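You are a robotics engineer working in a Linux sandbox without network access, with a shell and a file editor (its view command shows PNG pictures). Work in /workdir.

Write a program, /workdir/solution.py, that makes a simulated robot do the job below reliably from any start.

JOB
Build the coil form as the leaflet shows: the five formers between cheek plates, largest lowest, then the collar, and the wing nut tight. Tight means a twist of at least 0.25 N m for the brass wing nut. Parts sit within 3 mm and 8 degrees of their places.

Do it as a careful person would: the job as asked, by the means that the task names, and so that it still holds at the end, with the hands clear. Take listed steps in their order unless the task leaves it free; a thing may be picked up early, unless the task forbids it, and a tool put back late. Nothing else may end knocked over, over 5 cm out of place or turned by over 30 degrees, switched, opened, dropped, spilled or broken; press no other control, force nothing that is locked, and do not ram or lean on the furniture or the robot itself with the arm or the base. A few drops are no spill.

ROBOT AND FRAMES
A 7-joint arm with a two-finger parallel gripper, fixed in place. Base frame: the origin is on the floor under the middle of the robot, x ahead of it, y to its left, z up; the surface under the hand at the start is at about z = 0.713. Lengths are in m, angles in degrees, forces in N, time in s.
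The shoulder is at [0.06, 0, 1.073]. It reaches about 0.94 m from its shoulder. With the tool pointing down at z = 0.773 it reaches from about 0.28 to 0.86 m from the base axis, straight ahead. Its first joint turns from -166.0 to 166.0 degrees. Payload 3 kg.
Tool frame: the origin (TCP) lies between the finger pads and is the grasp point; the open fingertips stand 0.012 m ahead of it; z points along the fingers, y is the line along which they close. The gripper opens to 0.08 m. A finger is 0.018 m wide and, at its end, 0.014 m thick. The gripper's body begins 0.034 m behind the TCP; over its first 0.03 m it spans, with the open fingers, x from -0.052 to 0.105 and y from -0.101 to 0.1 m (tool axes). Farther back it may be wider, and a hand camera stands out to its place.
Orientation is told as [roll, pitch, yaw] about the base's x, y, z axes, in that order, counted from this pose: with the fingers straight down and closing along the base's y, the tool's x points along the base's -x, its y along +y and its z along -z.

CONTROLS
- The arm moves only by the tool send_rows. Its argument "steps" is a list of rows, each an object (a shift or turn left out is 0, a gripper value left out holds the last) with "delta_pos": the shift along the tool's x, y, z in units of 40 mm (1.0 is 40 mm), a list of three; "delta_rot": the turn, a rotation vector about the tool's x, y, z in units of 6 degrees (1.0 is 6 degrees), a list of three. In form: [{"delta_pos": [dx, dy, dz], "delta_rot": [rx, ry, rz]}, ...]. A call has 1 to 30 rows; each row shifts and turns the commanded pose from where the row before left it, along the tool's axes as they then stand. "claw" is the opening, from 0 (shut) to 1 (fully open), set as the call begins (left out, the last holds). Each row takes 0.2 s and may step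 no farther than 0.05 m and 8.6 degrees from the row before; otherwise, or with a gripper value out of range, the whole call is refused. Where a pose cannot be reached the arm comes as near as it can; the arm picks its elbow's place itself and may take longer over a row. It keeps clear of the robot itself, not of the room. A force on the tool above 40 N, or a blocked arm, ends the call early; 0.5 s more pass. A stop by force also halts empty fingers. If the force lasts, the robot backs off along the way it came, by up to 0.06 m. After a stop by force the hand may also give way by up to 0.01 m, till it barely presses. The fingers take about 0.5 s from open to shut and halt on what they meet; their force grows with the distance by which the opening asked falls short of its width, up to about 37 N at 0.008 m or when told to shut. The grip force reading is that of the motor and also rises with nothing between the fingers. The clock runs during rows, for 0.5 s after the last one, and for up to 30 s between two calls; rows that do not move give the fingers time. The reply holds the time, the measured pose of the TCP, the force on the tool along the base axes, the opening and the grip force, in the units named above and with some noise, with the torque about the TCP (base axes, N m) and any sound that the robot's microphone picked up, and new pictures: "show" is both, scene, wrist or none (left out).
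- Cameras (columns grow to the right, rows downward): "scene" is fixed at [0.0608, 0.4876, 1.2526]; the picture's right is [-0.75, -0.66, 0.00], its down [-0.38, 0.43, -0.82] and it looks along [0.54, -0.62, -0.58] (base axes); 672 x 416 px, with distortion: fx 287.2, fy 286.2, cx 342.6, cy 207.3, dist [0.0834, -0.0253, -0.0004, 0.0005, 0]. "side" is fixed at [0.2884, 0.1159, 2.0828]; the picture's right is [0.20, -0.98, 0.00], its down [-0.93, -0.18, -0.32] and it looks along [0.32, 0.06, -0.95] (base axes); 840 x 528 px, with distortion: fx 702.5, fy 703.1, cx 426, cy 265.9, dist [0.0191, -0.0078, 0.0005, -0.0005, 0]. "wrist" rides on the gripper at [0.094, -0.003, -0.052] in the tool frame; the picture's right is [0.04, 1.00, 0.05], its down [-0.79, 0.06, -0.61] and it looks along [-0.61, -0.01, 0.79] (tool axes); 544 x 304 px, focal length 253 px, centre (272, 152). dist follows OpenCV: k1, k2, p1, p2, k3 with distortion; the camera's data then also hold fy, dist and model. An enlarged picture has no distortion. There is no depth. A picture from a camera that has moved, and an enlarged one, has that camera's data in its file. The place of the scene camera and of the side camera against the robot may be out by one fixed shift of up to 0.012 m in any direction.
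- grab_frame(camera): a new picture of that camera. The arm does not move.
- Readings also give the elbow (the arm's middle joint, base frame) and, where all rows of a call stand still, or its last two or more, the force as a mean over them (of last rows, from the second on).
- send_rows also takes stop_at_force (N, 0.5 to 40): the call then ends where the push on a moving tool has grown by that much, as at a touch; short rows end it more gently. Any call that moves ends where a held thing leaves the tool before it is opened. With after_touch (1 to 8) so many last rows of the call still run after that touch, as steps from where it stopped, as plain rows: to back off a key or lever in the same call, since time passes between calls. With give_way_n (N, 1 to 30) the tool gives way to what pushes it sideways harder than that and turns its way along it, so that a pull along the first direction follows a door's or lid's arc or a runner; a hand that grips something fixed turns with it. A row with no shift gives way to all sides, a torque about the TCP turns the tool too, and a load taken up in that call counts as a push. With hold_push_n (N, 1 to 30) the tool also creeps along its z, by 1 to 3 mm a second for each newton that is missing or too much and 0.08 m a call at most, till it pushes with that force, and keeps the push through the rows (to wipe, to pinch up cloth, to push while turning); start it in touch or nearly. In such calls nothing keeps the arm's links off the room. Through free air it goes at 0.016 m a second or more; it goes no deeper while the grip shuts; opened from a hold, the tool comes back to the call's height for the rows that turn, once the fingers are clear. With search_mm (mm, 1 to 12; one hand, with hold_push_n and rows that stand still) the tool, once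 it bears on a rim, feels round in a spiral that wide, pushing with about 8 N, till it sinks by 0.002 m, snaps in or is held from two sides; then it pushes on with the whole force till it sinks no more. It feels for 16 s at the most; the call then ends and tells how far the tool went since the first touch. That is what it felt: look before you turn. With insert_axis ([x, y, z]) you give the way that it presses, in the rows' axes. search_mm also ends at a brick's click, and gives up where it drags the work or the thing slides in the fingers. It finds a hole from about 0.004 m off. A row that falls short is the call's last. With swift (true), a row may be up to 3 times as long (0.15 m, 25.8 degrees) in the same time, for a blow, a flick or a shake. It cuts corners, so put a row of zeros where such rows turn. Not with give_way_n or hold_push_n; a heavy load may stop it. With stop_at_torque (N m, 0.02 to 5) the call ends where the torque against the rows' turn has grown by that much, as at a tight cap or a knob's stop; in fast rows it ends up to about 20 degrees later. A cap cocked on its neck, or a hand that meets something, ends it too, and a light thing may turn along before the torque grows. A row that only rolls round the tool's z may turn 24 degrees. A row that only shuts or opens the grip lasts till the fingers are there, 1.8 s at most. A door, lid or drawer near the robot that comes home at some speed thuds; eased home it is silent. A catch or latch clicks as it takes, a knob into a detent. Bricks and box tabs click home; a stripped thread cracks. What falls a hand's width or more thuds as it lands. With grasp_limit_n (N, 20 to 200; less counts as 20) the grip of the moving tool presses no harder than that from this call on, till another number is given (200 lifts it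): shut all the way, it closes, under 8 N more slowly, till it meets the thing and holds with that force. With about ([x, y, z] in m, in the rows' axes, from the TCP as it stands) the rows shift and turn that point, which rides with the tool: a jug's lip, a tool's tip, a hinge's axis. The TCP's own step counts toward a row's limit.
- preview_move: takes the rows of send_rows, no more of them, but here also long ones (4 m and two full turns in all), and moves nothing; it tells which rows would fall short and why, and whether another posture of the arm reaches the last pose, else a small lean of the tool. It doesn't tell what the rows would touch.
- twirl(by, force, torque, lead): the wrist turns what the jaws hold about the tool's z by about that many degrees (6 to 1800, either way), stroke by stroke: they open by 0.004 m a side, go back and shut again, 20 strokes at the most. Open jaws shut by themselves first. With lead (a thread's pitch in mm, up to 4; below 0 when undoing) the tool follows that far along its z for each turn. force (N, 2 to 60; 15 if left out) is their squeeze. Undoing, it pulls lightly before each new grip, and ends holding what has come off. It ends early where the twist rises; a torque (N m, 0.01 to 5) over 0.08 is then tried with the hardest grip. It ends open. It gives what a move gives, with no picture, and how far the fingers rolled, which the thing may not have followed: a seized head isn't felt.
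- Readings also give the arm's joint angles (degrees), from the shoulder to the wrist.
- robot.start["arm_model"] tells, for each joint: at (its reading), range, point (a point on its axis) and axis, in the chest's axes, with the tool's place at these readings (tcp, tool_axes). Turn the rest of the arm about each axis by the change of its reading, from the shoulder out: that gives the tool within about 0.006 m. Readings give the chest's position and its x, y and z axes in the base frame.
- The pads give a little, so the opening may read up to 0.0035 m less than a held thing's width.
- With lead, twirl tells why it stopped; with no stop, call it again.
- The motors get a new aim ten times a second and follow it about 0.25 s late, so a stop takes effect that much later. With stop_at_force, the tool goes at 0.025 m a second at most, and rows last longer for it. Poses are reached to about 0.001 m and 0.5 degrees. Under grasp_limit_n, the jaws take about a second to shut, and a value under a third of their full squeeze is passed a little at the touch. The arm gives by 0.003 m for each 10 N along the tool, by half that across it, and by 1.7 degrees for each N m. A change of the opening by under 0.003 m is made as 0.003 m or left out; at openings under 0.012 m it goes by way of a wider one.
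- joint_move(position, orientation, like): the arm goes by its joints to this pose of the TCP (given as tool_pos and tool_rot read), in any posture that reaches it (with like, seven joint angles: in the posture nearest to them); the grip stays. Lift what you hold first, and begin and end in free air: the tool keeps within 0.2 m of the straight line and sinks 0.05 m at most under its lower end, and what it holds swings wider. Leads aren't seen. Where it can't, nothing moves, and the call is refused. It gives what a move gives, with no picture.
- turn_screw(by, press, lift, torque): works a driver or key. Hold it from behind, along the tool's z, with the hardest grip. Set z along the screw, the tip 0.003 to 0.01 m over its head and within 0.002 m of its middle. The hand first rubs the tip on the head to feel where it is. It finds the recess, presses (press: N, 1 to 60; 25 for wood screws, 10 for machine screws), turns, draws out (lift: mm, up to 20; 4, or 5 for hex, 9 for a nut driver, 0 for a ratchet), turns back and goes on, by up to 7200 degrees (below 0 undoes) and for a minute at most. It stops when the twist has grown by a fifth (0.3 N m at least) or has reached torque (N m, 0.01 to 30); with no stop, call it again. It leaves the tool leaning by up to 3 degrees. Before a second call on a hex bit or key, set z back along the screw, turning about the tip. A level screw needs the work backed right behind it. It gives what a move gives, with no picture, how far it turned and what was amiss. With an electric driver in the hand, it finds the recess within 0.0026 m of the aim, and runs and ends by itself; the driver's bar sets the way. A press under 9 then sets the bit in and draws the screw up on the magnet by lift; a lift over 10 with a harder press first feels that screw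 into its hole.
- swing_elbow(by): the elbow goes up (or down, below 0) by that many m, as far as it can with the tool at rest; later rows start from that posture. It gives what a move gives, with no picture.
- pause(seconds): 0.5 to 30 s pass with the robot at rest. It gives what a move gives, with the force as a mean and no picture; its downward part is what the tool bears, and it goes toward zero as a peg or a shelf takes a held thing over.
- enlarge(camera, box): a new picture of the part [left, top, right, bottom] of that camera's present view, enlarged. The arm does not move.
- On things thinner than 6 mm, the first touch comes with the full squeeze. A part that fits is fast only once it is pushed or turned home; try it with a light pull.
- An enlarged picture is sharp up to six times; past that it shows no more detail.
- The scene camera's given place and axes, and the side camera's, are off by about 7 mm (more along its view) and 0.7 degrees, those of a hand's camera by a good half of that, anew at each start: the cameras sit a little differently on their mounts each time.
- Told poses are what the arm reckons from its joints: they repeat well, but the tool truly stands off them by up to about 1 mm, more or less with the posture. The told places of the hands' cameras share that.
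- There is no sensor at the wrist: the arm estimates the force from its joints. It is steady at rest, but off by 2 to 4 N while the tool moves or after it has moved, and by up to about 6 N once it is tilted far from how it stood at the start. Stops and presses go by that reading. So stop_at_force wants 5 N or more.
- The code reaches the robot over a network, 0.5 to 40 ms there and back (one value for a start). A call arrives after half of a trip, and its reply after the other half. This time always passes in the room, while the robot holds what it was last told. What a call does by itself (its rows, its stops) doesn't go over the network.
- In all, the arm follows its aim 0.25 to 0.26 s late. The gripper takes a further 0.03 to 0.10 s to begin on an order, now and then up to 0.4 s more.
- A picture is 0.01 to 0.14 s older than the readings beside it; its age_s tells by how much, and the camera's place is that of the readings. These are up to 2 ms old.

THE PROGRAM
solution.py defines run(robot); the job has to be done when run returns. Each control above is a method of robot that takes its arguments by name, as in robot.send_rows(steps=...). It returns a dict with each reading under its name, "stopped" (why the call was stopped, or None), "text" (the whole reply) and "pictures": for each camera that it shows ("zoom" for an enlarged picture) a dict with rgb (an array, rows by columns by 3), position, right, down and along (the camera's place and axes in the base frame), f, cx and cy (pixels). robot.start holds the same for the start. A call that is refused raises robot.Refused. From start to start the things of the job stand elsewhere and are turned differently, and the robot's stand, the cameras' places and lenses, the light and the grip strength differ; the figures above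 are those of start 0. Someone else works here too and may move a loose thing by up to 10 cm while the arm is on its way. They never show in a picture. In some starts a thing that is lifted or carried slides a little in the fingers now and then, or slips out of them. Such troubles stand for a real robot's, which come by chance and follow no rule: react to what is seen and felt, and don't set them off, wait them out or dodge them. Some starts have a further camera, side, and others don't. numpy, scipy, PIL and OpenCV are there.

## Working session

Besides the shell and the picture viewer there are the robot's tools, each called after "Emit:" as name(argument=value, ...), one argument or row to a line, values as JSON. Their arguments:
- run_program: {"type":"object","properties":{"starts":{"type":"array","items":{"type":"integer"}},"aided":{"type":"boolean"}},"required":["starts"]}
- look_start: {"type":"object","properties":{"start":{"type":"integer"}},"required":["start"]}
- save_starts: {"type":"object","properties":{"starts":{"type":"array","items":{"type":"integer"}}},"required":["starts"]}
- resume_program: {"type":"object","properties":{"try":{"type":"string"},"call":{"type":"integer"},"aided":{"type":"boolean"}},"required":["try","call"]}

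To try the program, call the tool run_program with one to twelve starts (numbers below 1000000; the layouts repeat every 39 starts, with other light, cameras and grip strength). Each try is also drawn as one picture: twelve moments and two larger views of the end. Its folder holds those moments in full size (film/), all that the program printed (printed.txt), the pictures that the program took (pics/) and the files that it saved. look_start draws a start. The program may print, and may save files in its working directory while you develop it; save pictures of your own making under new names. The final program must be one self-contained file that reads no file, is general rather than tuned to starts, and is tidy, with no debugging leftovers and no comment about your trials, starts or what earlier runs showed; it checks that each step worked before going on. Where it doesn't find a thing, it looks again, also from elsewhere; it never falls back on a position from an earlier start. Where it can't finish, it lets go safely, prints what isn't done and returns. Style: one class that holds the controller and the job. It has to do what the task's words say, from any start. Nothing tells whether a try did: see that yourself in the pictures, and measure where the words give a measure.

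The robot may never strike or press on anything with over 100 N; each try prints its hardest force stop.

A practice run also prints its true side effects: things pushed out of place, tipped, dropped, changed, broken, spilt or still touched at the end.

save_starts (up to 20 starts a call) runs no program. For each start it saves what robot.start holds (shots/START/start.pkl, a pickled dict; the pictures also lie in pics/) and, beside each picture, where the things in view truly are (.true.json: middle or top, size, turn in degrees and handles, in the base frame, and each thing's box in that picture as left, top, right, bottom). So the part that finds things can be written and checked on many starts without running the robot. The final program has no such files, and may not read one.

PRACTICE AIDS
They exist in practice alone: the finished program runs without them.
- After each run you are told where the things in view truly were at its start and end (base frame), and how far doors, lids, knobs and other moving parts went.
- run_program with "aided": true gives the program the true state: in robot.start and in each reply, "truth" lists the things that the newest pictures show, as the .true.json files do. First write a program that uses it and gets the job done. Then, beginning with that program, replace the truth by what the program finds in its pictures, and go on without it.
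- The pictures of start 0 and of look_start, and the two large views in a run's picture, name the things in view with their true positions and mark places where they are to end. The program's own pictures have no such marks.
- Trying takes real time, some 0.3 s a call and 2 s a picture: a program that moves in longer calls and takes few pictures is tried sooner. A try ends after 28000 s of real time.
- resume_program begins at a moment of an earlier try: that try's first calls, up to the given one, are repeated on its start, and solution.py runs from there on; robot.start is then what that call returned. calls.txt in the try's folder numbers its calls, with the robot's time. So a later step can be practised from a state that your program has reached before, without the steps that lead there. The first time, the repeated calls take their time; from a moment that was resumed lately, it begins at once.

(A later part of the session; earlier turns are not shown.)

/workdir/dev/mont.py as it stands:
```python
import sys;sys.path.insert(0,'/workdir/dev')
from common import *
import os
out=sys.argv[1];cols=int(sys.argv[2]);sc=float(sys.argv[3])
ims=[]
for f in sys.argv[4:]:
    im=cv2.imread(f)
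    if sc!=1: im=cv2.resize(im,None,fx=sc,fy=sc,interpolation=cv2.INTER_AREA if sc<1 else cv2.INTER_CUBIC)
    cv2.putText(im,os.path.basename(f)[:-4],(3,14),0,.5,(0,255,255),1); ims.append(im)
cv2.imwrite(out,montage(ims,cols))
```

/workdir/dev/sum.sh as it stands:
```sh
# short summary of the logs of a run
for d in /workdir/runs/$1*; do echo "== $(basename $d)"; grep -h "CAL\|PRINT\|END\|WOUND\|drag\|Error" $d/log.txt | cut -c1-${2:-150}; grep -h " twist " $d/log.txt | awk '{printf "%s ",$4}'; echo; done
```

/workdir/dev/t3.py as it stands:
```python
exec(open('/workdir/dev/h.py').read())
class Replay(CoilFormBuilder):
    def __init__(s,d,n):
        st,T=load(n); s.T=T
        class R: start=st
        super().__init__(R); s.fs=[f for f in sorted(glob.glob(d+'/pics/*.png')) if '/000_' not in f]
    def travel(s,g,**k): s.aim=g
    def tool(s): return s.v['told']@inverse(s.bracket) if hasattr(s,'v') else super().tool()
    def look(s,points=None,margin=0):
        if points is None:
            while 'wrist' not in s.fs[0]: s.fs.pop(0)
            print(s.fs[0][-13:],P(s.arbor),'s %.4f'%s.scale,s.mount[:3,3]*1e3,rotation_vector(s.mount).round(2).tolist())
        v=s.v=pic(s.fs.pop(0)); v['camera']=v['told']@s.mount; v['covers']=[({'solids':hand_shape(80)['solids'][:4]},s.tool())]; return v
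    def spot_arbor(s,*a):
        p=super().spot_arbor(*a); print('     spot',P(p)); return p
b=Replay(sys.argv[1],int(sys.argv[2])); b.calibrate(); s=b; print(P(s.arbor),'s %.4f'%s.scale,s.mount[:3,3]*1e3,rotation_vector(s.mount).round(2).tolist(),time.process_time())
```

Emit:
run_program(
  starts=[0,9,15,33],
  aided=true,
)

```text
start 0: the program ran to its end; ended at 789 s after 580 calls; force stops 0; side effects: none; picture: runs/014_start0/film.png
truly, at the start (base frame, m): former arbor middle [0.701, 0.192, 0.785], turned -118.0 degrees; brown cheek plate middle [0.575, 0.512, 0.734], turned 96.0 degrees; red coil former middle [0.695, -0.09, 0.729], turned -95.0 degrees; brown cheek plate middle [0.618, 0.43, 0.734], turned -89.0 degrees; yellow coil former middle [0.8, -0.15, 0.729], turned -19.0 degrees; brown cheek plate middle [0.655, 0.358, 0.734], turned -75.0 degrees; green coil former middle [0.777, -0.026, 0.729], turned 25.0 degrees; brown cheek plate middle [0.706, 0.566, 0.734], turned -75.0 degrees; blue coil former middle [0.683, -0.153, 0.729], turned -36.0 degrees; brown cheek plate middle [0.741, 0.495, 0.734], turned -60.0 degrees; white coil former middle [0.685, -0.033, 0.729], turned 55.0 degrees; brown cheek plate middle [0.779, 0.414, 0.734], turned 118.0 degrees; clamp collar middle [0.578, -0.021, 0.728], turned 4.0 degrees; brass wing nut middle [0.578, -0.116, 0.733], turned 27.0 degrees; cheek board middle [0.678, 0.463, 0.722], turned -65.0 degrees
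truly, at the end (base frame, m): former arbor middle [0.701, 0.192, 0.785], turned -118.0 degrees; brown cheek plate middle [0.701, 0.192, 0.781], turned -118.0 degrees; red coil former middle [0.701, 0.193, 0.754], turned -118.0 degrees; brown cheek plate middle [0.702, 0.192, 0.8], turned 62.0 degrees; yellow coil former middle [0.701, 0.192, 0.772], turned 62.0 degrees; brown cheek plate middle [0.701, 0.192, 0.818], turned -118.0 degrees; green coil former middle [0.701, 0.192, 0.791], turned -118.0 degrees; brown cheek plate middle [0.701, 0.193, 0.836], turned -119.0 degrees; blue coil former middle [0.701, 0.192, 0.809], turned 62.0 degrees; brown cheek plate middle [0.701, 0.192, 0.745], turned 62.0 degrees; white coil former middle [0.701, 0.192, 0.827], turned 62.0 degrees; brown cheek plate middle [0.701, 0.192, 0.763], turned -118.0 degrees; clamp collar middle [0.701, 0.192, 0.844], turned 31.0 degrees; brass wing nut middle [0.701, 0.192, 0.86], turned -27.0 degrees; cheek board middle [0.678, 0.463, 0.722], turned -65.0 degrees; former board middle [0.708, -0.092, 0.718], turned -92.0 degrees

start 9: the program ran to its end; ended at 973 s after 1499 calls; force stops 0; side effects: none; picture: runs/014_start9/film.png
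truly, at the start (base frame, m): former arbor middle [0.35, 0.504, 0.791], turned -75.0 degrees; brown cheek plate middle [0.074, 0.747, 0.738], turned -67.0 degrees; red coil former middle [0.542, 0.326, 0.735], turned -22.0 degrees; brown cheek plate middle [0.124, 0.672, 0.738], turned 134.0 degrees; yellow coil former middle [0.656, 0.305, 0.735], turned -144.0 degrees; brown cheek plate middle [0.168, 0.598, 0.738], turned -30.0 degrees; green coil former middle [0.542, 0.419, 0.735], turned -75.0 degrees; brown cheek plate middle [0.2, 0.814, 0.738], turned -84.0 degrees; blue coil former middle [0.59, 0.251, 0.735], turned -148.0 degrees; brown cheek plate middle [0.245, 0.741, 0.738], turned -72.0 degrees; white coil former middle [0.478, 0.349, 0.735], turned 35.0 degrees; brown cheek plate middle [0.29, 0.672, 0.738], turned 97.0 degrees; clamp collar middle [0.464, 0.258, 0.733], turned 137.0 degrees; brass wing nut middle [0.478, 0.223, 0.737], turned -8.0 degrees; former board middle [0.564, 0.325, 0.724], turned -40.0 degrees
truly, at the end (base frame, m): former arbor middle [0.35, 0.504, 0.791], turned -75.0 degrees; brown cheek plate middle [0.35, 0.504, 0.751], turned 105.0 degrees; red coil former middle [0.35, 0.504, 0.76], turned -75.0 degrees; brown cheek plate middle [0.35, 0.504, 0.824], turned 104.0 degrees; yellow coil former middle [0.35, 0.504, 0.778], turned -75.0 degrees; brown cheek plate middle [0.35, 0.504, 0.806], turned -76.0 degrees; green coil former middle [0.35, 0.504, 0.796], turned -76.0 degrees; brown cheek plate middle [0.35, 0.504, 0.842], turned 105.0 degrees; blue coil former middle [0.35, 0.504, 0.815], turned -76.0 degrees; brown cheek plate middle [0.35, 0.504, 0.787], turned 105.0 degrees; white coil former middle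 [0.35, 0.504, 0.833], turned 105.0 degrees; brown cheek plate middle [0.35, 0.504, 0.769], turned 105.0 degrees; clamp collar middle [0.35, 0.504, 0.85], turned 118.0 degrees; brass wing nut middle [0.479, 0.176, 0.727], turned 159.0 degrees; cheek board middle [0.18, 0.706, 0.728], turned -59.0 degrees
Trying again: the blue former did not go over the post.
Trying again: the blue former did not go over the post.
Trying again: the blue former did not go over the post.
Trying again: the cheek plate did not go over the post.
Trying again: the white former did not go over the post.
Trying again: the white former did not go over the post.
Trying again: the wing nut is not where it was.
Trying again: no wing nut was found.
Trying again: no wing nut was found.
Trying again: no wing nut was found.
Trying again: no wing nut was found.
CRASH

start 15: the program ran to its end; ended at 55 s after 70 calls; force stops 0; side effects: none; picture: runs/014_start15/film.png
truly, at the start (base frame, m): former arbor middle [0.496, 0.498, 0.772], turned -161.0 degrees; brown cheek plate middle [0.199, 0.674, 0.723], turned 137.0 degrees; red coil former middle [0.611, 0.261, 0.718], turned 119.0 degrees; brown cheek plate middle [0.259, 0.607, 0.723], turned 163.0 degrees; yellow coil former middle [0.757, 0.276, 0.718], turned -99.0 degrees; brown cheek plate middle [0.318, 0.547, 0.723], turned 126.0 degrees; green coil former middle [0.664, 0.391, 0.718], turned 124.0 degrees; brown cheek plate middle [0.313, 0.775, 0.723], turned -66.0 degrees; blue coil former middle [0.636, 0.211, 0.718], turned 142.0 degrees; brown cheek plate middle [0.37, 0.712, 0.723], turned 133.0 degrees; white coil former middle [0.601, 0.336, 0.718], turned 174.0 degrees; brown cheek plate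 middle [0.424, 0.641, 0.723], turned 135.0 degrees; clamp collar middle [0.555, 0.286, 0.717], turned 174.0 degrees; brass wing nut middle [0.581, 0.201, 0.72], turned -140.0 degrees; former board middle [0.659, 0.3, 0.707], turned -56.0 degrees
truly, at the end (base frame, m): former arbor middle [0.496, 0.498, 0.772], turned -161.0 degrees; brown cheek plate middle [0.199, 0.674, 0.723], turned 137.0 degrees; red coil former middle [0.611, 0.261, 0.718], turned 119.0 degrees; brown cheek plate middle [0.259, 0.607, 0.723], turned 163.0 degrees; yellow coil former middle [0.757, 0.276, 0.718], turned -99.0 degrees; brown cheek plate middle [0.318, 0.547, 0.723], turned 126.0 degrees; green coil former middle [0.664, 0.391, 0.718], turned 124.0 degrees; brown cheek plate middle [0.313, 0.775, 0.723], turned -66.0 degrees; blue coil former middle [0.636, 0.211, 0.718], turned 142.0 degrees; brown cheek plate middle [0.37, 0.712, 0.723], turned 133.0 degrees; white coil former middle [0.601, 0.336, 0.718], turned 174.0 degrees; brown cheek plate middle [0.424, 0.641, 0.723], turned 135.0 degrees; clamp collar middle [0.555, 0.286, 0.717], turned 174.0 degrees; brass wing nut middle [0.581, 0.201, 0.72], turned -140.0 degrees; former board middle [0.659, 0.3, 0.707], turned -56.0 degrees; cheek board middle [0.315, 0.66, 0.712], turned -48.0 degrees
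Trying again: the arbor moved while it was being measured.
Trying again: the arbor moved while it was being measured.
Trying again: the arbor moved while it was being measured.
Trying again: the arbor moved while it was being measured.
Trying again: the arbor moved while it was being measured.
CRASH

start 33: the program ran to its end; ended at 181 s after 303 calls; force stops 0; side effects: none; picture: runs/014_start33/film.png
truly, at the start (base frame, m): former arbor middle [0.507, 0.407, 0.796], turned -92.0 degrees; brown cheek plate middle [0.408, 0.733, 0.738], turned -101.0 degrees; red coil former middle [0.512, 0.137, 0.735], turned -49.0 degrees; brown cheek plate middle [0.384, 0.646, 0.738], turned 104.0 degrees; yellow coil former middle [0.611, 0.061, 0.735], turned 15.0 degrees; brown cheek plate middle [0.375, 0.552, 0.738], turned 87.0 degrees; green coil former middle [0.605, 0.24, 0.735], turned 114.0 degrees; brown cheek plate middle [0.534, 0.706, 0.738], turned -104.0 degrees; blue coil former middle [0.509, 0.026, 0.735], turned 128.0 degrees; brown cheek plate middle [0.517, 0.624, 0.738], turned -94.0 degrees; white coil former middle [0.458, 0.217, 0.735], turned -85.0 degrees; brown cheek plate middle [0.5, 0.529, 0.738], turned -111.0 degrees; clamp collar middle [0.393, 0.173, 0.733], turned 1.0 degrees; brass wing nut middle [0.411, 0.087, 0.739], turned -107.0 degrees; former board middle [0.53, 0.13, 0.723], turned -80.0 degrees
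truly, at the end (base frame, m): former arbor middle [0.507, 0.407, 0.796], turned -92.0 degrees; brown cheek plate middle [0.408, 0.733, 0.738], turned -101.0 degrees; red coil former middle [0.512, 0.137, 0.735], turned -49.0 degrees; brown cheek plate middle [0.507, 0.407, 0.752], turned -92.0 degrees; yellow coil former middle [0.611, 0.061, 0.735], turned 15.0 degrees; brown cheek plate middle [0.375, 0.552, 0.738], turned 87.0 degrees; green coil former middle [0.605, 0.24, 0.735], turned 114.0 degrees; brown cheek plate middle [0.534, 0.706, 0.738], turned -104.0 degrees; blue coil former middle [0.509, 0.026, 0.735], turned 128.0 degrees; brown cheek plate middle [0.517, 0.624, 0.738], turned -94.0 degrees; white coil former middle [0.458, 0.217, 0.735], turned -85.0 degrees; brown cheek plate middle [0.5, 0.529, 0.738], turned -111.0 degrees; clamp collar middle [0.393, 0.173, 0.733], turned 1.0 degrees; brass wing nut middle [0.411, 0.087, 0.739], turned -107.0 degrees; former board middle [0.53, 0.13, 0.723], turned -80.0 degrees
Trying again: the fingers landed on something beside the red former.
Trying again: the red former is out of reach.
Trying again: the red former is out of reach.
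Trying again: the red former is out of reach.
Trying again: the red former is out of reach.
CRASH
```

```bash
cd /workdir; sh dev/sum.sh 014
```

```text
== 014_start0
65 47 CAL [700.9 192.4 713. ] y-27.7 t0.0 s 0.9747 [-3.9  1.8  0.5] [0.37, -0.07, 0.36] real 57
580 789 END 13 real 1108 cpu 37
0.26 0.24 0.11 0.06 0.17 0.01 -0.02 -0.03 0.05 0.13 0.12 0.09 0.36 0.32 0.29 0.36 0.25 0.26 0.22 0.25 0.36 0.25 0.21 0.14 0.17 0.01 0.13 0.17 0.15 0.18 0.18 0.22 0.15 0.07 0.04 0.06 0.34 0.47 0.41 0.42 0.49 0.44 0.56 0.74 
== 014_start15
8 7 PRINT Trying again: the arbor moved while it was being measured.
18 15 PRINT Trying again: the arbor moved while it was being measured.
41 31 PRINT Trying again: the arbor moved while it was being measured.
50 39 PRINT Trying again: the arbor moved while it was being measured.
59 47 PRINT Trying again: the arbor moved while it was being measured.
    super().calibrate(); log('CAL',P(s.arbor),'s %.4f'%s.scale,s.mount[:3,3]*1e3,rotation_vector(s.mount).round(2).tolist(),'real %.0f'%(time.time()-T
    raise RuntimeError("the arbor moved while it was being measured")
RuntimeError: the arbor moved while it was being measured
70 55 END [] real 70 cpu 13

== 014_start33
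66 49 CAL [507.1 407.6 719.1] y-1.5 t0.0 s 1.0381 [ 1.8 -3.5  2.2] [-0.24, 0.13, -0.13] real 62
168 136 PRINT Trying again: the fingers landed on something beside the red former.
196 142  drag inf [612.9  58.4 715.3] y105.4 t4.0 to None tool None
196 142 PRINT Trying again: the red former is out of reach.
221 151  drag inf [612.9  58.4 715.3] y105.4 t4.0 to None tool None
221 151 PRINT Trying again: the red former is out of reach.
249 159  drag inf [612.9  58.4 715.3] y105.4 t4.0 to None tool None
249 159 PRINT Trying again: the red former is out of reach.
276 168  drag inf [612.9  58.4 715.3] y105.4 t4.0 to None tool None
276 168 PRINT Trying again: the red former is out of reach.
302 176  drag inf [612.9  58.4 715.3] y105.4 t4.0 to None tool None
    s.save('st%d'%CALLS[0]); super().add(kind)
    raise RuntimeError(f"the {thing['kind']} is out of reach")
RuntimeError: the red former is out of reach
303 176 END 1 real 250 cpu 53

== 014_start9
67 49 CAL [350.9 504.7 720.1] y14.9 t0.0 s 0.9697 [1.4 1.6 1.5] [0.02, 0.21, 0.01] real 59
308 364 PRINT Trying again: the blue former did not go over the post.
320 374 PRINT Trying again: the blue former did not go over the post.
332 384 PRINT Trying again: the blue former did not go over the post.
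371 429 PRINT Trying again: the cheek plate did not go over the post.
413 477 PRINT Trying again: the white former did not go over the post.
426 488 PRINT Trying again: the white former did not go over the post.
445 506  drag 1.0700516076273492 [200.9 813.6 738.5] y6.5 t0.0 to [199.7 806.7 738.5] y21.5 t0.0 tool [ 0.2 -0.8 19.8] y-76.3 t140.0
503 607   WOUND [12.4, 31.1, 25.2, 140.0, 65.6, -12.1, -117.5] [  0.4  24.3 -11.5 -37. ]
504 608   WOUND [12.2, 31.1, 25.2, 140.1, 65.4, -12.0, -117.5] [  0.4  24.4 -11.5 -37. ]
505 609   WOUND [12.2, 31.1, 25.2, 140.1, 65.4, -12.0, -117.5] [  0.4  24.4 -11.5 -37. ]
506 610   WOUND [12.2, 31.1, 25.2, 140.1, 65.4, -12.0, -117.5] [  0.4  24.4 -11.5 -37. ]
507 611   WOUND [11.7, 31.1, 25.7, 140.3, 65.3, -12.3, -117.4] [  0.4  24.4 -11.6 -37. ]
508 613   WOUND [5.5, 36.1, 31.0, 139.5, 61.3, -16.5, -116.8] [  0.4  19.8 -14.2 -41. ]
509 614   WOUND [5.7, 35.8, 30.8, 139.5, 61.5, -16.3, -116.8] [  0.4  22.2 -14.  -39. ]
511 616   WOUND [15.8, 27.4, 21.5, 141.6, 64.9, -8.7, -115.4] [  0.4  36.8  -9.6 -27. ]
537 640 PRINT Trying again: the wing nut is not where it was.
728 700 PRINT Trying again: no wing nut was found.
920 766 PRINT Trying again: no wing nut was found.
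1112 833 PRINT Trying again: no wing nut was found.
1305 901 PRINT Trying again: no wing nut was found.
    s.save('st%d'%CALLS[0]); super().add(kind)
    raise RuntimeError(f"no {kind} was found")
RuntimeError: no wing nut was found
1499 968 END 12 real 1279 cpu 213
```

```bash
cd /workdir && python dev/t3.py runs/014_start15 15 2>&1 | head -5; cat runs/014_start15/log.txt | grep fit | cut -c1-120; cd runs/014_start15/pics; python ../../../dev/mont.py /tmp/m.png 3 0.7 $(ls *.png | grep -v 000_ | sed -n '1,6p'); cd ../..;  sed -n '/ADD 7/,/ADD 10/p' 014_start9/log.txt | grep -v "TRUTH\|claw\|: 12}\|: 7.0}\|survey\|ADD" | cut -c1-130;  sed -n '/ADD 12/,/no wing/p' 014_start9/log.txt | grep -v "TRUTH\|WOUND" | cut -c1-190 | head -32
```

```text
002_wrist.png None s 1.0000 [0. 0. 0.] [0.0, 0.0, 0.0]
     spot [489.7 486.6 698.2] y109.1 t0.0
008_wrist.png [486.9 478.  711.1] y109.1 t0.0 s 0.9707 [ 0.   0.1 -0.7] [-0.02, 0.02, 0.01]
     spot [499.3 505.6 676.3] y109.6 t0.0
Traceback (most recent call last):
3 2   fit 1 spot_arbor arbor 0.30 d [  1.7  11.5 -13.1] [-0.1 -0.  -1.2]
4 2   fit 2 spot_arbor arbor 0.39 d [  2.    3.1 -10.2] [-0.  -0.  -4.2]
5 2   fit 3 spot_arbor arbor 0.47 d [  3.8   9.1 -14.9] [-0.1  0.1 -0.9]
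13 10   fit 4 spot_arbor arbor 0.30 d [  2.4  12.8 -15.2] [-0.1 -0.1 -1. ]
14 10   fit 5 spot_arbor arbor 0.41 d [  3.1   6.9 -15.1] [-0.1  0.1 -4. ]
15 10   fit 6 spot_arbor arbor 0.46 d [  3.6   8.4 -14.4] [-0.1  0.1 -0.9]
23 18   fit 7 spot_arbor arbor 0.30 d [  1.5  11.3 -12.8] [-0.1 -0.1 -1. ]
24 18   fit 8 spot_arbor arbor 0.40 d [ 1.7  2.5 -9.8] [-0.1 -0.  -4.5]
25 18   fit 9 spot_arbor arbor 0.45 d [  3.5   8.9 -14.4] [-0.1  0.1 -0.8]
28 23   fit 10 spot_arbor arbor 0.47 d [ 16.6  10.3 -24.6] [-0.   0.1 -0.4]
46 35   fit 11 spot_arbor arbor 0.29 d [  2.1  12.  -14.4] [-0.1 -0.1 -0.8]
47 35   fit 12 spot_arbor arbor 0.46 d [  3.1   9.7 -20.9] [-0.2  0.1 -1. ]
55 43   fit 13 spot_arbor arbor 0.30 d [  2.   11.9 -13.9] [-0.  -0.1 -0.8]
56 43   fit 14 spot_arbor arbor 0.46 d [  5.9  12.6 -22.4] [-0.   0.  -6.6]
64 51   fit 15 spot_arbor arbor 0.29 d [  2.   12.4 -14.6] [-0.  -0.2 -0.9]
65 51   fit 16 spot_arbor arbor 0.38 d [ 1.8  2.3 -9. ] [ 0.  -0.  -2.2]
66 51   fit 17 spot_arbor arbor 0.45 d [  4.   10.3 -16.1] [-0.1  0.1 -0.9]
290 338  grasp blue former [591.6 251.5 728.3] y122.2 t0.0 tool [-4.   0.  15.9] y-180.0 t160.0 open 12.0 fall 7 [536.6  33.8  36.
294 348   fit 42 confirm blue 0.95 d [-0.8 -0.8  0. ] [-0.  -0.  -0.4]
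304 360   fit 43 measure_arbor arbor 0.73 d [ 0.3 -0.1 -0.4] [ 0.  -0.   0.2]
306 361   fit 44 measure_grip blue 0.92 d [-0.1 -0.8  1.2] [-0.   0.   0.1]
308 364   call send_rows {'stop_at_force': 8} [354.8 505.9 857.5] F [-0.4, -1.7, -2.1] Tz -0.01 w 0.0304 q7 35.9 stopped in row 8:
308 364 PRINT Trying again: the blue former did not go over the post.
316 369   fit 45 measure_arbor arbor 0.65 d [-0.3  0.1 -0.1] [0.  0.  0.1]
318 371   fit 46 measure_grip blue 0.92 d [-0.4  0.3 -0. ] [-0.  0. -0.]
320 374   call send_rows {'stop_at_force': 8} [354.9 505.7 857.8] F [0.5, -3.8, 1.5] Tz -0.04 w 0.0304 q7 36.2 stopped in row 8: t
320 374 PRINT Trying again: the blue former did not go over the post.
328 379   fit 47 measure_arbor arbor 0.67 d [0.1 0.1 0.6] [ 0.  -0.  -0.1]
330 380   fit 48 measure_grip blue 0.92 d [ 0.1  0.1 -0. ] [-0.  0.  0.]
332 384   call send_rows {'stop_at_force': 8} [355.2 505.7 857.9] F [-0.4, -1.7, -1.7] Tz -0.05 w 0.0304 q7 37.1 stopped in row 8:
332 384 PRINT Trying again: the blue former did not go over the post.
340 389   fit 49 measure_arbor arbor 0.74 d [-0.2 -0.2 -0.9] [ 0.   0.  -0.1]
342 390   fit 50 measure_grip blue 0.91 d [ 0.3 -0.2 -0. ] [-0.  0. -0.]
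344 394   call send_rows {'stop_at_force': 8} [354.7 505.7 830.6] F [0.0, -1.3, -2.5] Tz -0.16 w 0.0304 q7 37.5 
347 397   fit 51 check_seated blue 0.98 d [-0.5 -0.   1.5] [ 0.  -0.  -0.2]
350 401  grasp cheek plate [125.2 671.9 738.5] y43.6 t0.0 tool [ 4.  -0.   7.9] y-0.0 t160.0 open 12.0 fall 2 [658.8  14.   63.9  
353 410   fit 52 confirm cheek 0.86 d [-0.7 -0.2 -0. ] [-0.   0.  -0.6]
363 420   fit 53 measure_arbor arbor 0.74 d [0.1 0.2 0.6] [0.  0.  0.1]
365 422   fit 54 measure_grip cheek 0.89 d [ 0.6 -0.3 -1.6] [ 0.  -0.   0.5]
371 429   call send_rows {'stop_at_force': 8} [354.  505.3 850.9] F [-0.3, -1.5, -2.3] Tz -0.14 w 0.0535 q7 31.4 stopped in row 7:
371 429 PRINT Trying again: the cheek plate did not go over the post.
379 434   fit 55 measure_arbor arbor 0.73 d [ 0.1 -0.3  0.2] [ 0.  -0.   0.1]
381 436   fit 56 measure_grip cheek 0.88 d [ 0.3  0.1 -0. ] [ 0. -0.  0.]
387 443   call send_rows {'stop_at_force': 8} [354.  505.5 831.7] F [0.3, -2.1, -0.7] Tz -0.07 w 0.0535 q7 31.1 
390 446   fit 57 check_seated cheek 0.91 d [-0.3  0.2  0.4] [ 0.  -0.  -0.1]
392 448  grasp white former [479.9 349.4 728.3] y124.9 t0.0 tool [-4.   0.  15.9] y-180.0 t160.0 open 12.0 fall 0 [488.7  43.7  29
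395 458   fit 58 confirm white 0.95 d [-0.8 -0.4  0. ] [-0.  -0.  -0.1]
409 473   fit 59 measure_arbor arbor 0.61 d [ 0.3  0.4 -0.3] [0.  0.  0.1]
411 474   fit 60 measure_grip white 0.97 d [ 0.2 -0.2  0. ] [ 0.  -0.  -0.1]
413 477   call send_rows {'stop_at_force': 8} [355.2 505.8 858. ] F [-0.6, -2.8, -1.5] Tz -0.09 w 0.0265 q7 31.8 stopped in row 7:
413 477 PRINT Trying again: the white former did not go over the post.
421 482   fit 61 measure_arbor arbor 0.72 d [-0.2 -0.1  0.2] [0. 0. 0.]
423 484   fit 62 measure_grip white 0.96 d [ 0.2 -0.1  0. ] [ 0. -0.  0.]
426 488   call send_rows {'stop_at_force': 8} [355.2 506.1 858. ] F [0.3, -1.1, -1.7] Tz -0.06 w 0.0265 q7 32.1 stopped in row 7: 
426 488 PRINT Trying again: the white former did not go over the post.
434 493   fit 63 measure_arbor arbor 0.71 d [-0.4  0.2  0.3] [ 0.  -0.   0.2]
436 494   fit 64 measure_grip white 0.97 d [-0.  -0.2  0. ] [ 0. -0. -0.]
440 500   call send_rows {'stop_at_force': 8} [354.9 506.  843.8] F [-0.3, 0.0, 0.0] Tz -0.05 w 0.0265 q7 31.8 
443 502   fit 65 check_seated white 0.99 d [0.  0.3 0.8] [0.  0.  0.1]
497 594 ADD 12 wing nut real 592 cpu 31
499 597  survey [480.8 234.6] missing {}
499 597  grasp wing nut [480.8 234.6 737. ] y21.1 t90.0 tool [ 0.   6.3 14.5] y90.0 t102.0 open 14.0 fall 0 [ 414.7   59.4   10.4 -107. ]
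501 606   call send_rows {'stop_at_force': 12} [478.5 221.4 787.6] F [-0.4, 1.2, -0.2] Tz 0.05 w 0.058 q7 -95.5 
502 606   fit 74 confirm wing 0.79 d [-2.2  0.5  0.5] [ -1.8 -11.    0.7]
508 613   call send_rows {'stop_at_force': 7.0} [475.2 221.3 744.7] F [0.8, 0.5, -0.2] Tz 0.04 w 0.058 q7 -116.8 stopped in row 5: the force on the tool changed by as much as was asked; the 
510 615   call send_rows {'claw': 0.0} [475.  221.3 745.6] F [0.7, 0.7, -1.6] Tz 0.0 w 0.0423 q7 -116.8 
514 630   call send_rows {'stop_at_force': 10} [482.6 213.  768.8] F [-0.1, 0.4, -0.9] Tz 0.11 w 0.0423 q7 19.8 
515 632   call send_rows {'stop_at_force': 6} [482.7 212.9 748.2] F [-0.4, 0.0, -1.4] Tz 0.12 w 0.0423 q7 18.2 stopped in row 6: the force on the tool changed by as much as was asked; the co
520 640   fit 75 confirm wing 0.00 d [-7.  11.9  0. ] [  0.   0. -12.]
536 640   nutc 1 3.3s ['[478.5 183.6 737.2] y-20.0 t90.0']
537 640   fit 76 survey wing 0.48 d [ 2.9  0.7 -0. ] [-0. -0. -6.]
537 640  survey [482.1 214.3] missing {'wing nut': 1}
537 640 PRINT Trying again: the wing nut is not where it was.
539 644 ADD 12 wing nut real 644 cpu 35
557 646   nutc 1 3.2s ['[478.5 183.6 737.2] y-20.0 t90.0']
558 646   fit 77 survey wing 0.48 d [ 2.9  0.7 -0. ] [ 0.  -0.  -6.1]
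558 646  survey [482.1 214.3] missing {'wing nut': 1}
576 651   nutc 2 3.4s ['[482.4 184.2 737.2] y-20.0 t90.0', '[494.4 197.2 737.2] y130.0 t90.0']
577 651   fit 78 survey wing 0.47 d [ 0.1  0.6 -2.5] [-15.8  -3.5   3.1]
578 651   fit 79 survey wing 0.23 d [-7.5  5.8 -0. ] [-0.   0.   9.6]
578 651  survey [597.7 212. ] missing {'wing nut': 1}
596 658   nutc 6 3.3s ['[405.  269.3 737.2] y150.0 t90.0', '[396.  279.3 737.2] y110.0 t90.0', '[478.7 184.9 737.2] y-30.0 t90.0', '[455.4 366.  737.2] y40.0 t90.0']
597 658   fit 80 survey wing 0.32 d [-1.8  0.2 -1.4] [ 9.  -7.4 -0.1]
598 658   fit 81 survey wing 0.27 d [-0.4  0.9  0. ] [-0.  -0.  -3.9]
599 658   fit 82 survey wing 0.48 d [ 3.8 -2.8 -2.8] [ -4.  -22.7  -7.1]
600 658   fit 83 survey wing 0.27 d [-1.7  0.1  0. ] [-0.  -0.   8.3]
600 658  survey [389.8 331.9] missing {'wing nut': 1}
618 665   nutc 0 3.1s []
618 665  survey [712.6 411.3] missing {'wing nut': 1}
636 671   nutc 10 3.5s ['[480.3 381.4 737.2] y-10.0 t90.0', '[540.7 471.8 737.2] y50.0 t90.0', '[524.7 451.8 737.2] y40.0 t90.0', '[495.3 418.4 737.2] y50.0 t90.0']
637 671   fit 84 survey wing 0.16 d [ 2.1 -0.8  0. ] [-0.   0.  -9.3]
```

View /tmp/m.png

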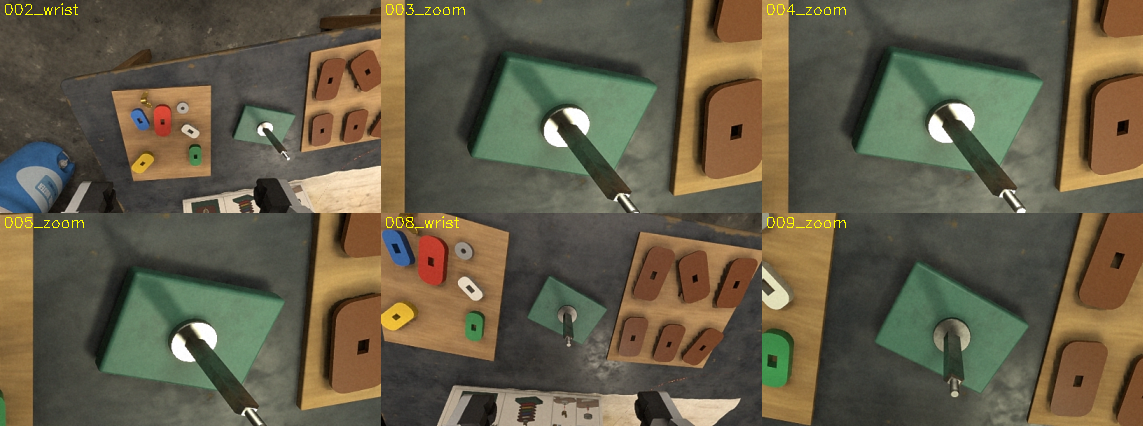

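```bash
cd /workdir && for d in runs/014*; do stat -c '%y %n' $d/log.txt $d/film.png | cut -c12-19,36-; done; stat -c '%y' solution.py; cd runs/014_start9; sed -n '/^497 /,/^520 /p' log.txt | grep -c .; grep -m1 "fit.*survey wing" log.txt; n=$(ls ov | grep survey_wing | head -1); python ../../dev/mont.py /tmp/m.png 3 0.7 ov/$n ov/074*.jpg ov/076*.jpg ov/082*.jpg; grep "^538 .*TRUTH" log.txt | grep -o "('brass[^)]*)"
```

```text
14:00:53 runs/014_start0/log.txt
00:00:00 runs/014_start0/film.png
13:43:35 runs/014_start15/log.txt
00:00:00 runs/014_start15/film.png
13:46:35 runs/014_start33/log.txt
00:00:00 runs/014_start33/film.png
14:03:36 runs/014_start9/log.txt
00:00:00 runs/014_start9/film.png
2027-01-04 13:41:51.670026902 +0000
19
126 102   fit 17 survey wing 0.84 d [-0.1  0.3 -0. ] [-0.  -0.   1.5]
('brass', 479, 176, 727, 159.0, 124)
```

View /tmp/m.png

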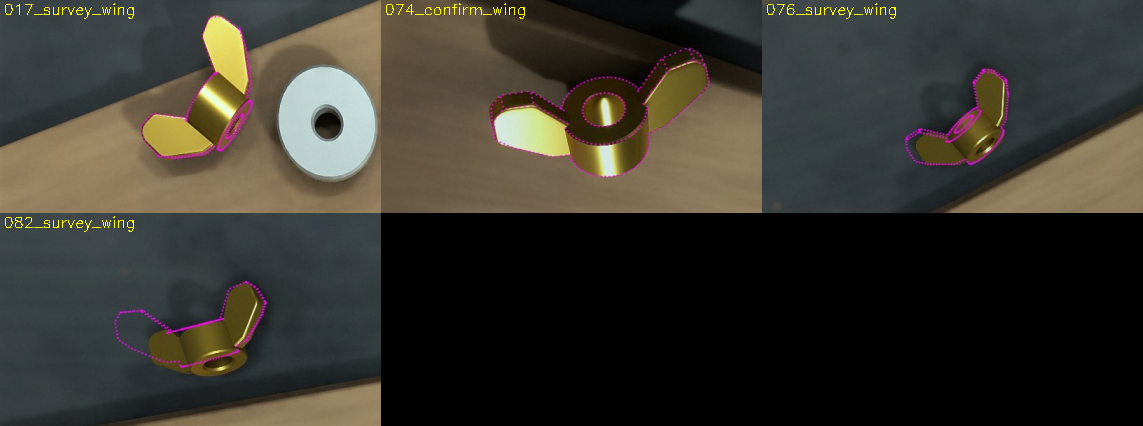

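```bash
cd /workdir/runs/014_start33; sed -n '/ADD 1 /,/PRINT/p' log.txt | head -30 | cut -c1-150; python ../../dev/mont.py /tmp/m.png 4 0.55 $(ls ov/*survey_red* | head -2) $(ls ov/*survey_yellow* | head -2) $(ls ov/*confirm_red* | head -1) $(ls pics/*wrist.png | sed -n '17,19p')
```

```text
104 101 ADD 1 red former real 111 cpu 12
107 104   fit 15 survey red 0.58 d [2.8 2.6 0.6] [ 6.9 -6.7 -0. ]
108 104   fit 16 survey green 0.95 d [-0.   0.6  0. ] [ 0.  -0.  -0.9]
109 104   fit 17 survey white 0.34 d [-1.6  0.1 -0. ] [-0.   0.   0.3]
110 104   fit 18 survey white 0.37 d [-1.7  7.7 -0. ] [0.  0.  5.7]
111 104   fit 19 survey white 0.34 d [-1.8 10.5 -0. ] [-0.   0.   0.8]
112 104   fit 20 survey white 0.40 d [-10.3  -1.9   0. ] [-0.   0.  -1.4]
113 104   fit 21 survey collar 0.31 d [-2.   9.7 -0. ] [0.  0.  1.9]
114 104   fit 22 survey collar 0.32 d [-0.4 -0.6 -0. ] [ 0.  0. -3.]
115 104   fit 23 survey collar 0.19 d [10.5  2.9  0. ] [0.  0.  2.1]
116 104   fit 24 survey collar 0.00 d [-0.7  0.7  0. ] [0. 0. 0.]
132 104   nutc 7 3.2s ['[659.6 237.5 737.4] y-100.0 t90.0', '[570.6 169.3 737.4] y-60.0 t90.0']
133 104   fit 25 survey wing 0.29 d [-4.9 -5.6 11.3] [ 8.4 -8.7 -7. ]
134 104   fit 26 survey wing 0.20 d [ 2.8 -8.9  0. ] [ -0.   -0.  -12.5]
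134 104  survey [689.1 208.1] missing {'yellow former': 1, 'blue former': 1, 'white former': 1, 'collar': 1, 'wing nut': 1}
137 115   fit 27 survey blue 0.96 d [0.2 0.6 0. ] [-0.  -0.   2.8]
138 115   fit 28 survey white 0.95 d [ 0.5 -0.5  0. ] [0.  0.  4.7]
139 115   fit 29 survey collar 0.00 d [0.7 2.8 0. ] [0. 0. 0.]
140 115   fit 30 survey collar 0.00 d [4.9 4.2 0. ] [0. 0. 0.]
141 115   fit 31 survey collar 0.00 d [0.7 0.7 0. ] [0. 0. 0.]
157 115   nutc 10 3.1s ['[555.7  24.3 737.4] y-110.0 t90.0', '[521.1  67.6 737.4] y-0.0 t90.0', '[500.1  91.6 737.4] y180.0 t90.0', '[616.9 216.4 728.
158 115   fit 32 survey wing 0.30 d [-2.5  0.6 -0.4] [ 0.  -0.  -2.2]
159 115   fit 33 survey wing 0.23 d [ 2.6 -1.2  0. ] [-0.  -0.  -3.7]
160 115   fit 34 survey wing 0.35 d [-5.2  1.   0. ] [  0.   -0.  -12.3]
161 115   fit 35 survey wing 0.10 d [ 3.8  3.1 -0. ] [-0.   0.   5.6]
161 115  survey [613.9  63.6] missing {'yellow former': 1, 'collar': 1, 'wing nut': 1}
161 115  grasp red former [613.9  63.6 728.6] y104.6 t9.6 tool [-18.8   0.   16.4] y-180.0 t150.0 open 12.0 fall 4 [522.   55.5  45.2  23. ]
163 132   call send_rows {'stop_at_force': 12} [617.6  44.  787.7] F [-3.7, -1.1, 2.4] Tz -0.11 w 0.058 q7 23.2 
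164 132   fit 36 confirm red 0.92 d [ -1.   -5.2 -13.4] [-3.1  5.5  0.6]
168 136   call send_rows {'stop_at_force': 7.0} [617.6  39.5 744.7] F [-1.4, -0.3, 2.5] Tz 0.15 w 0.058 q7 27.8 stopped in row 3: the force on the too
```

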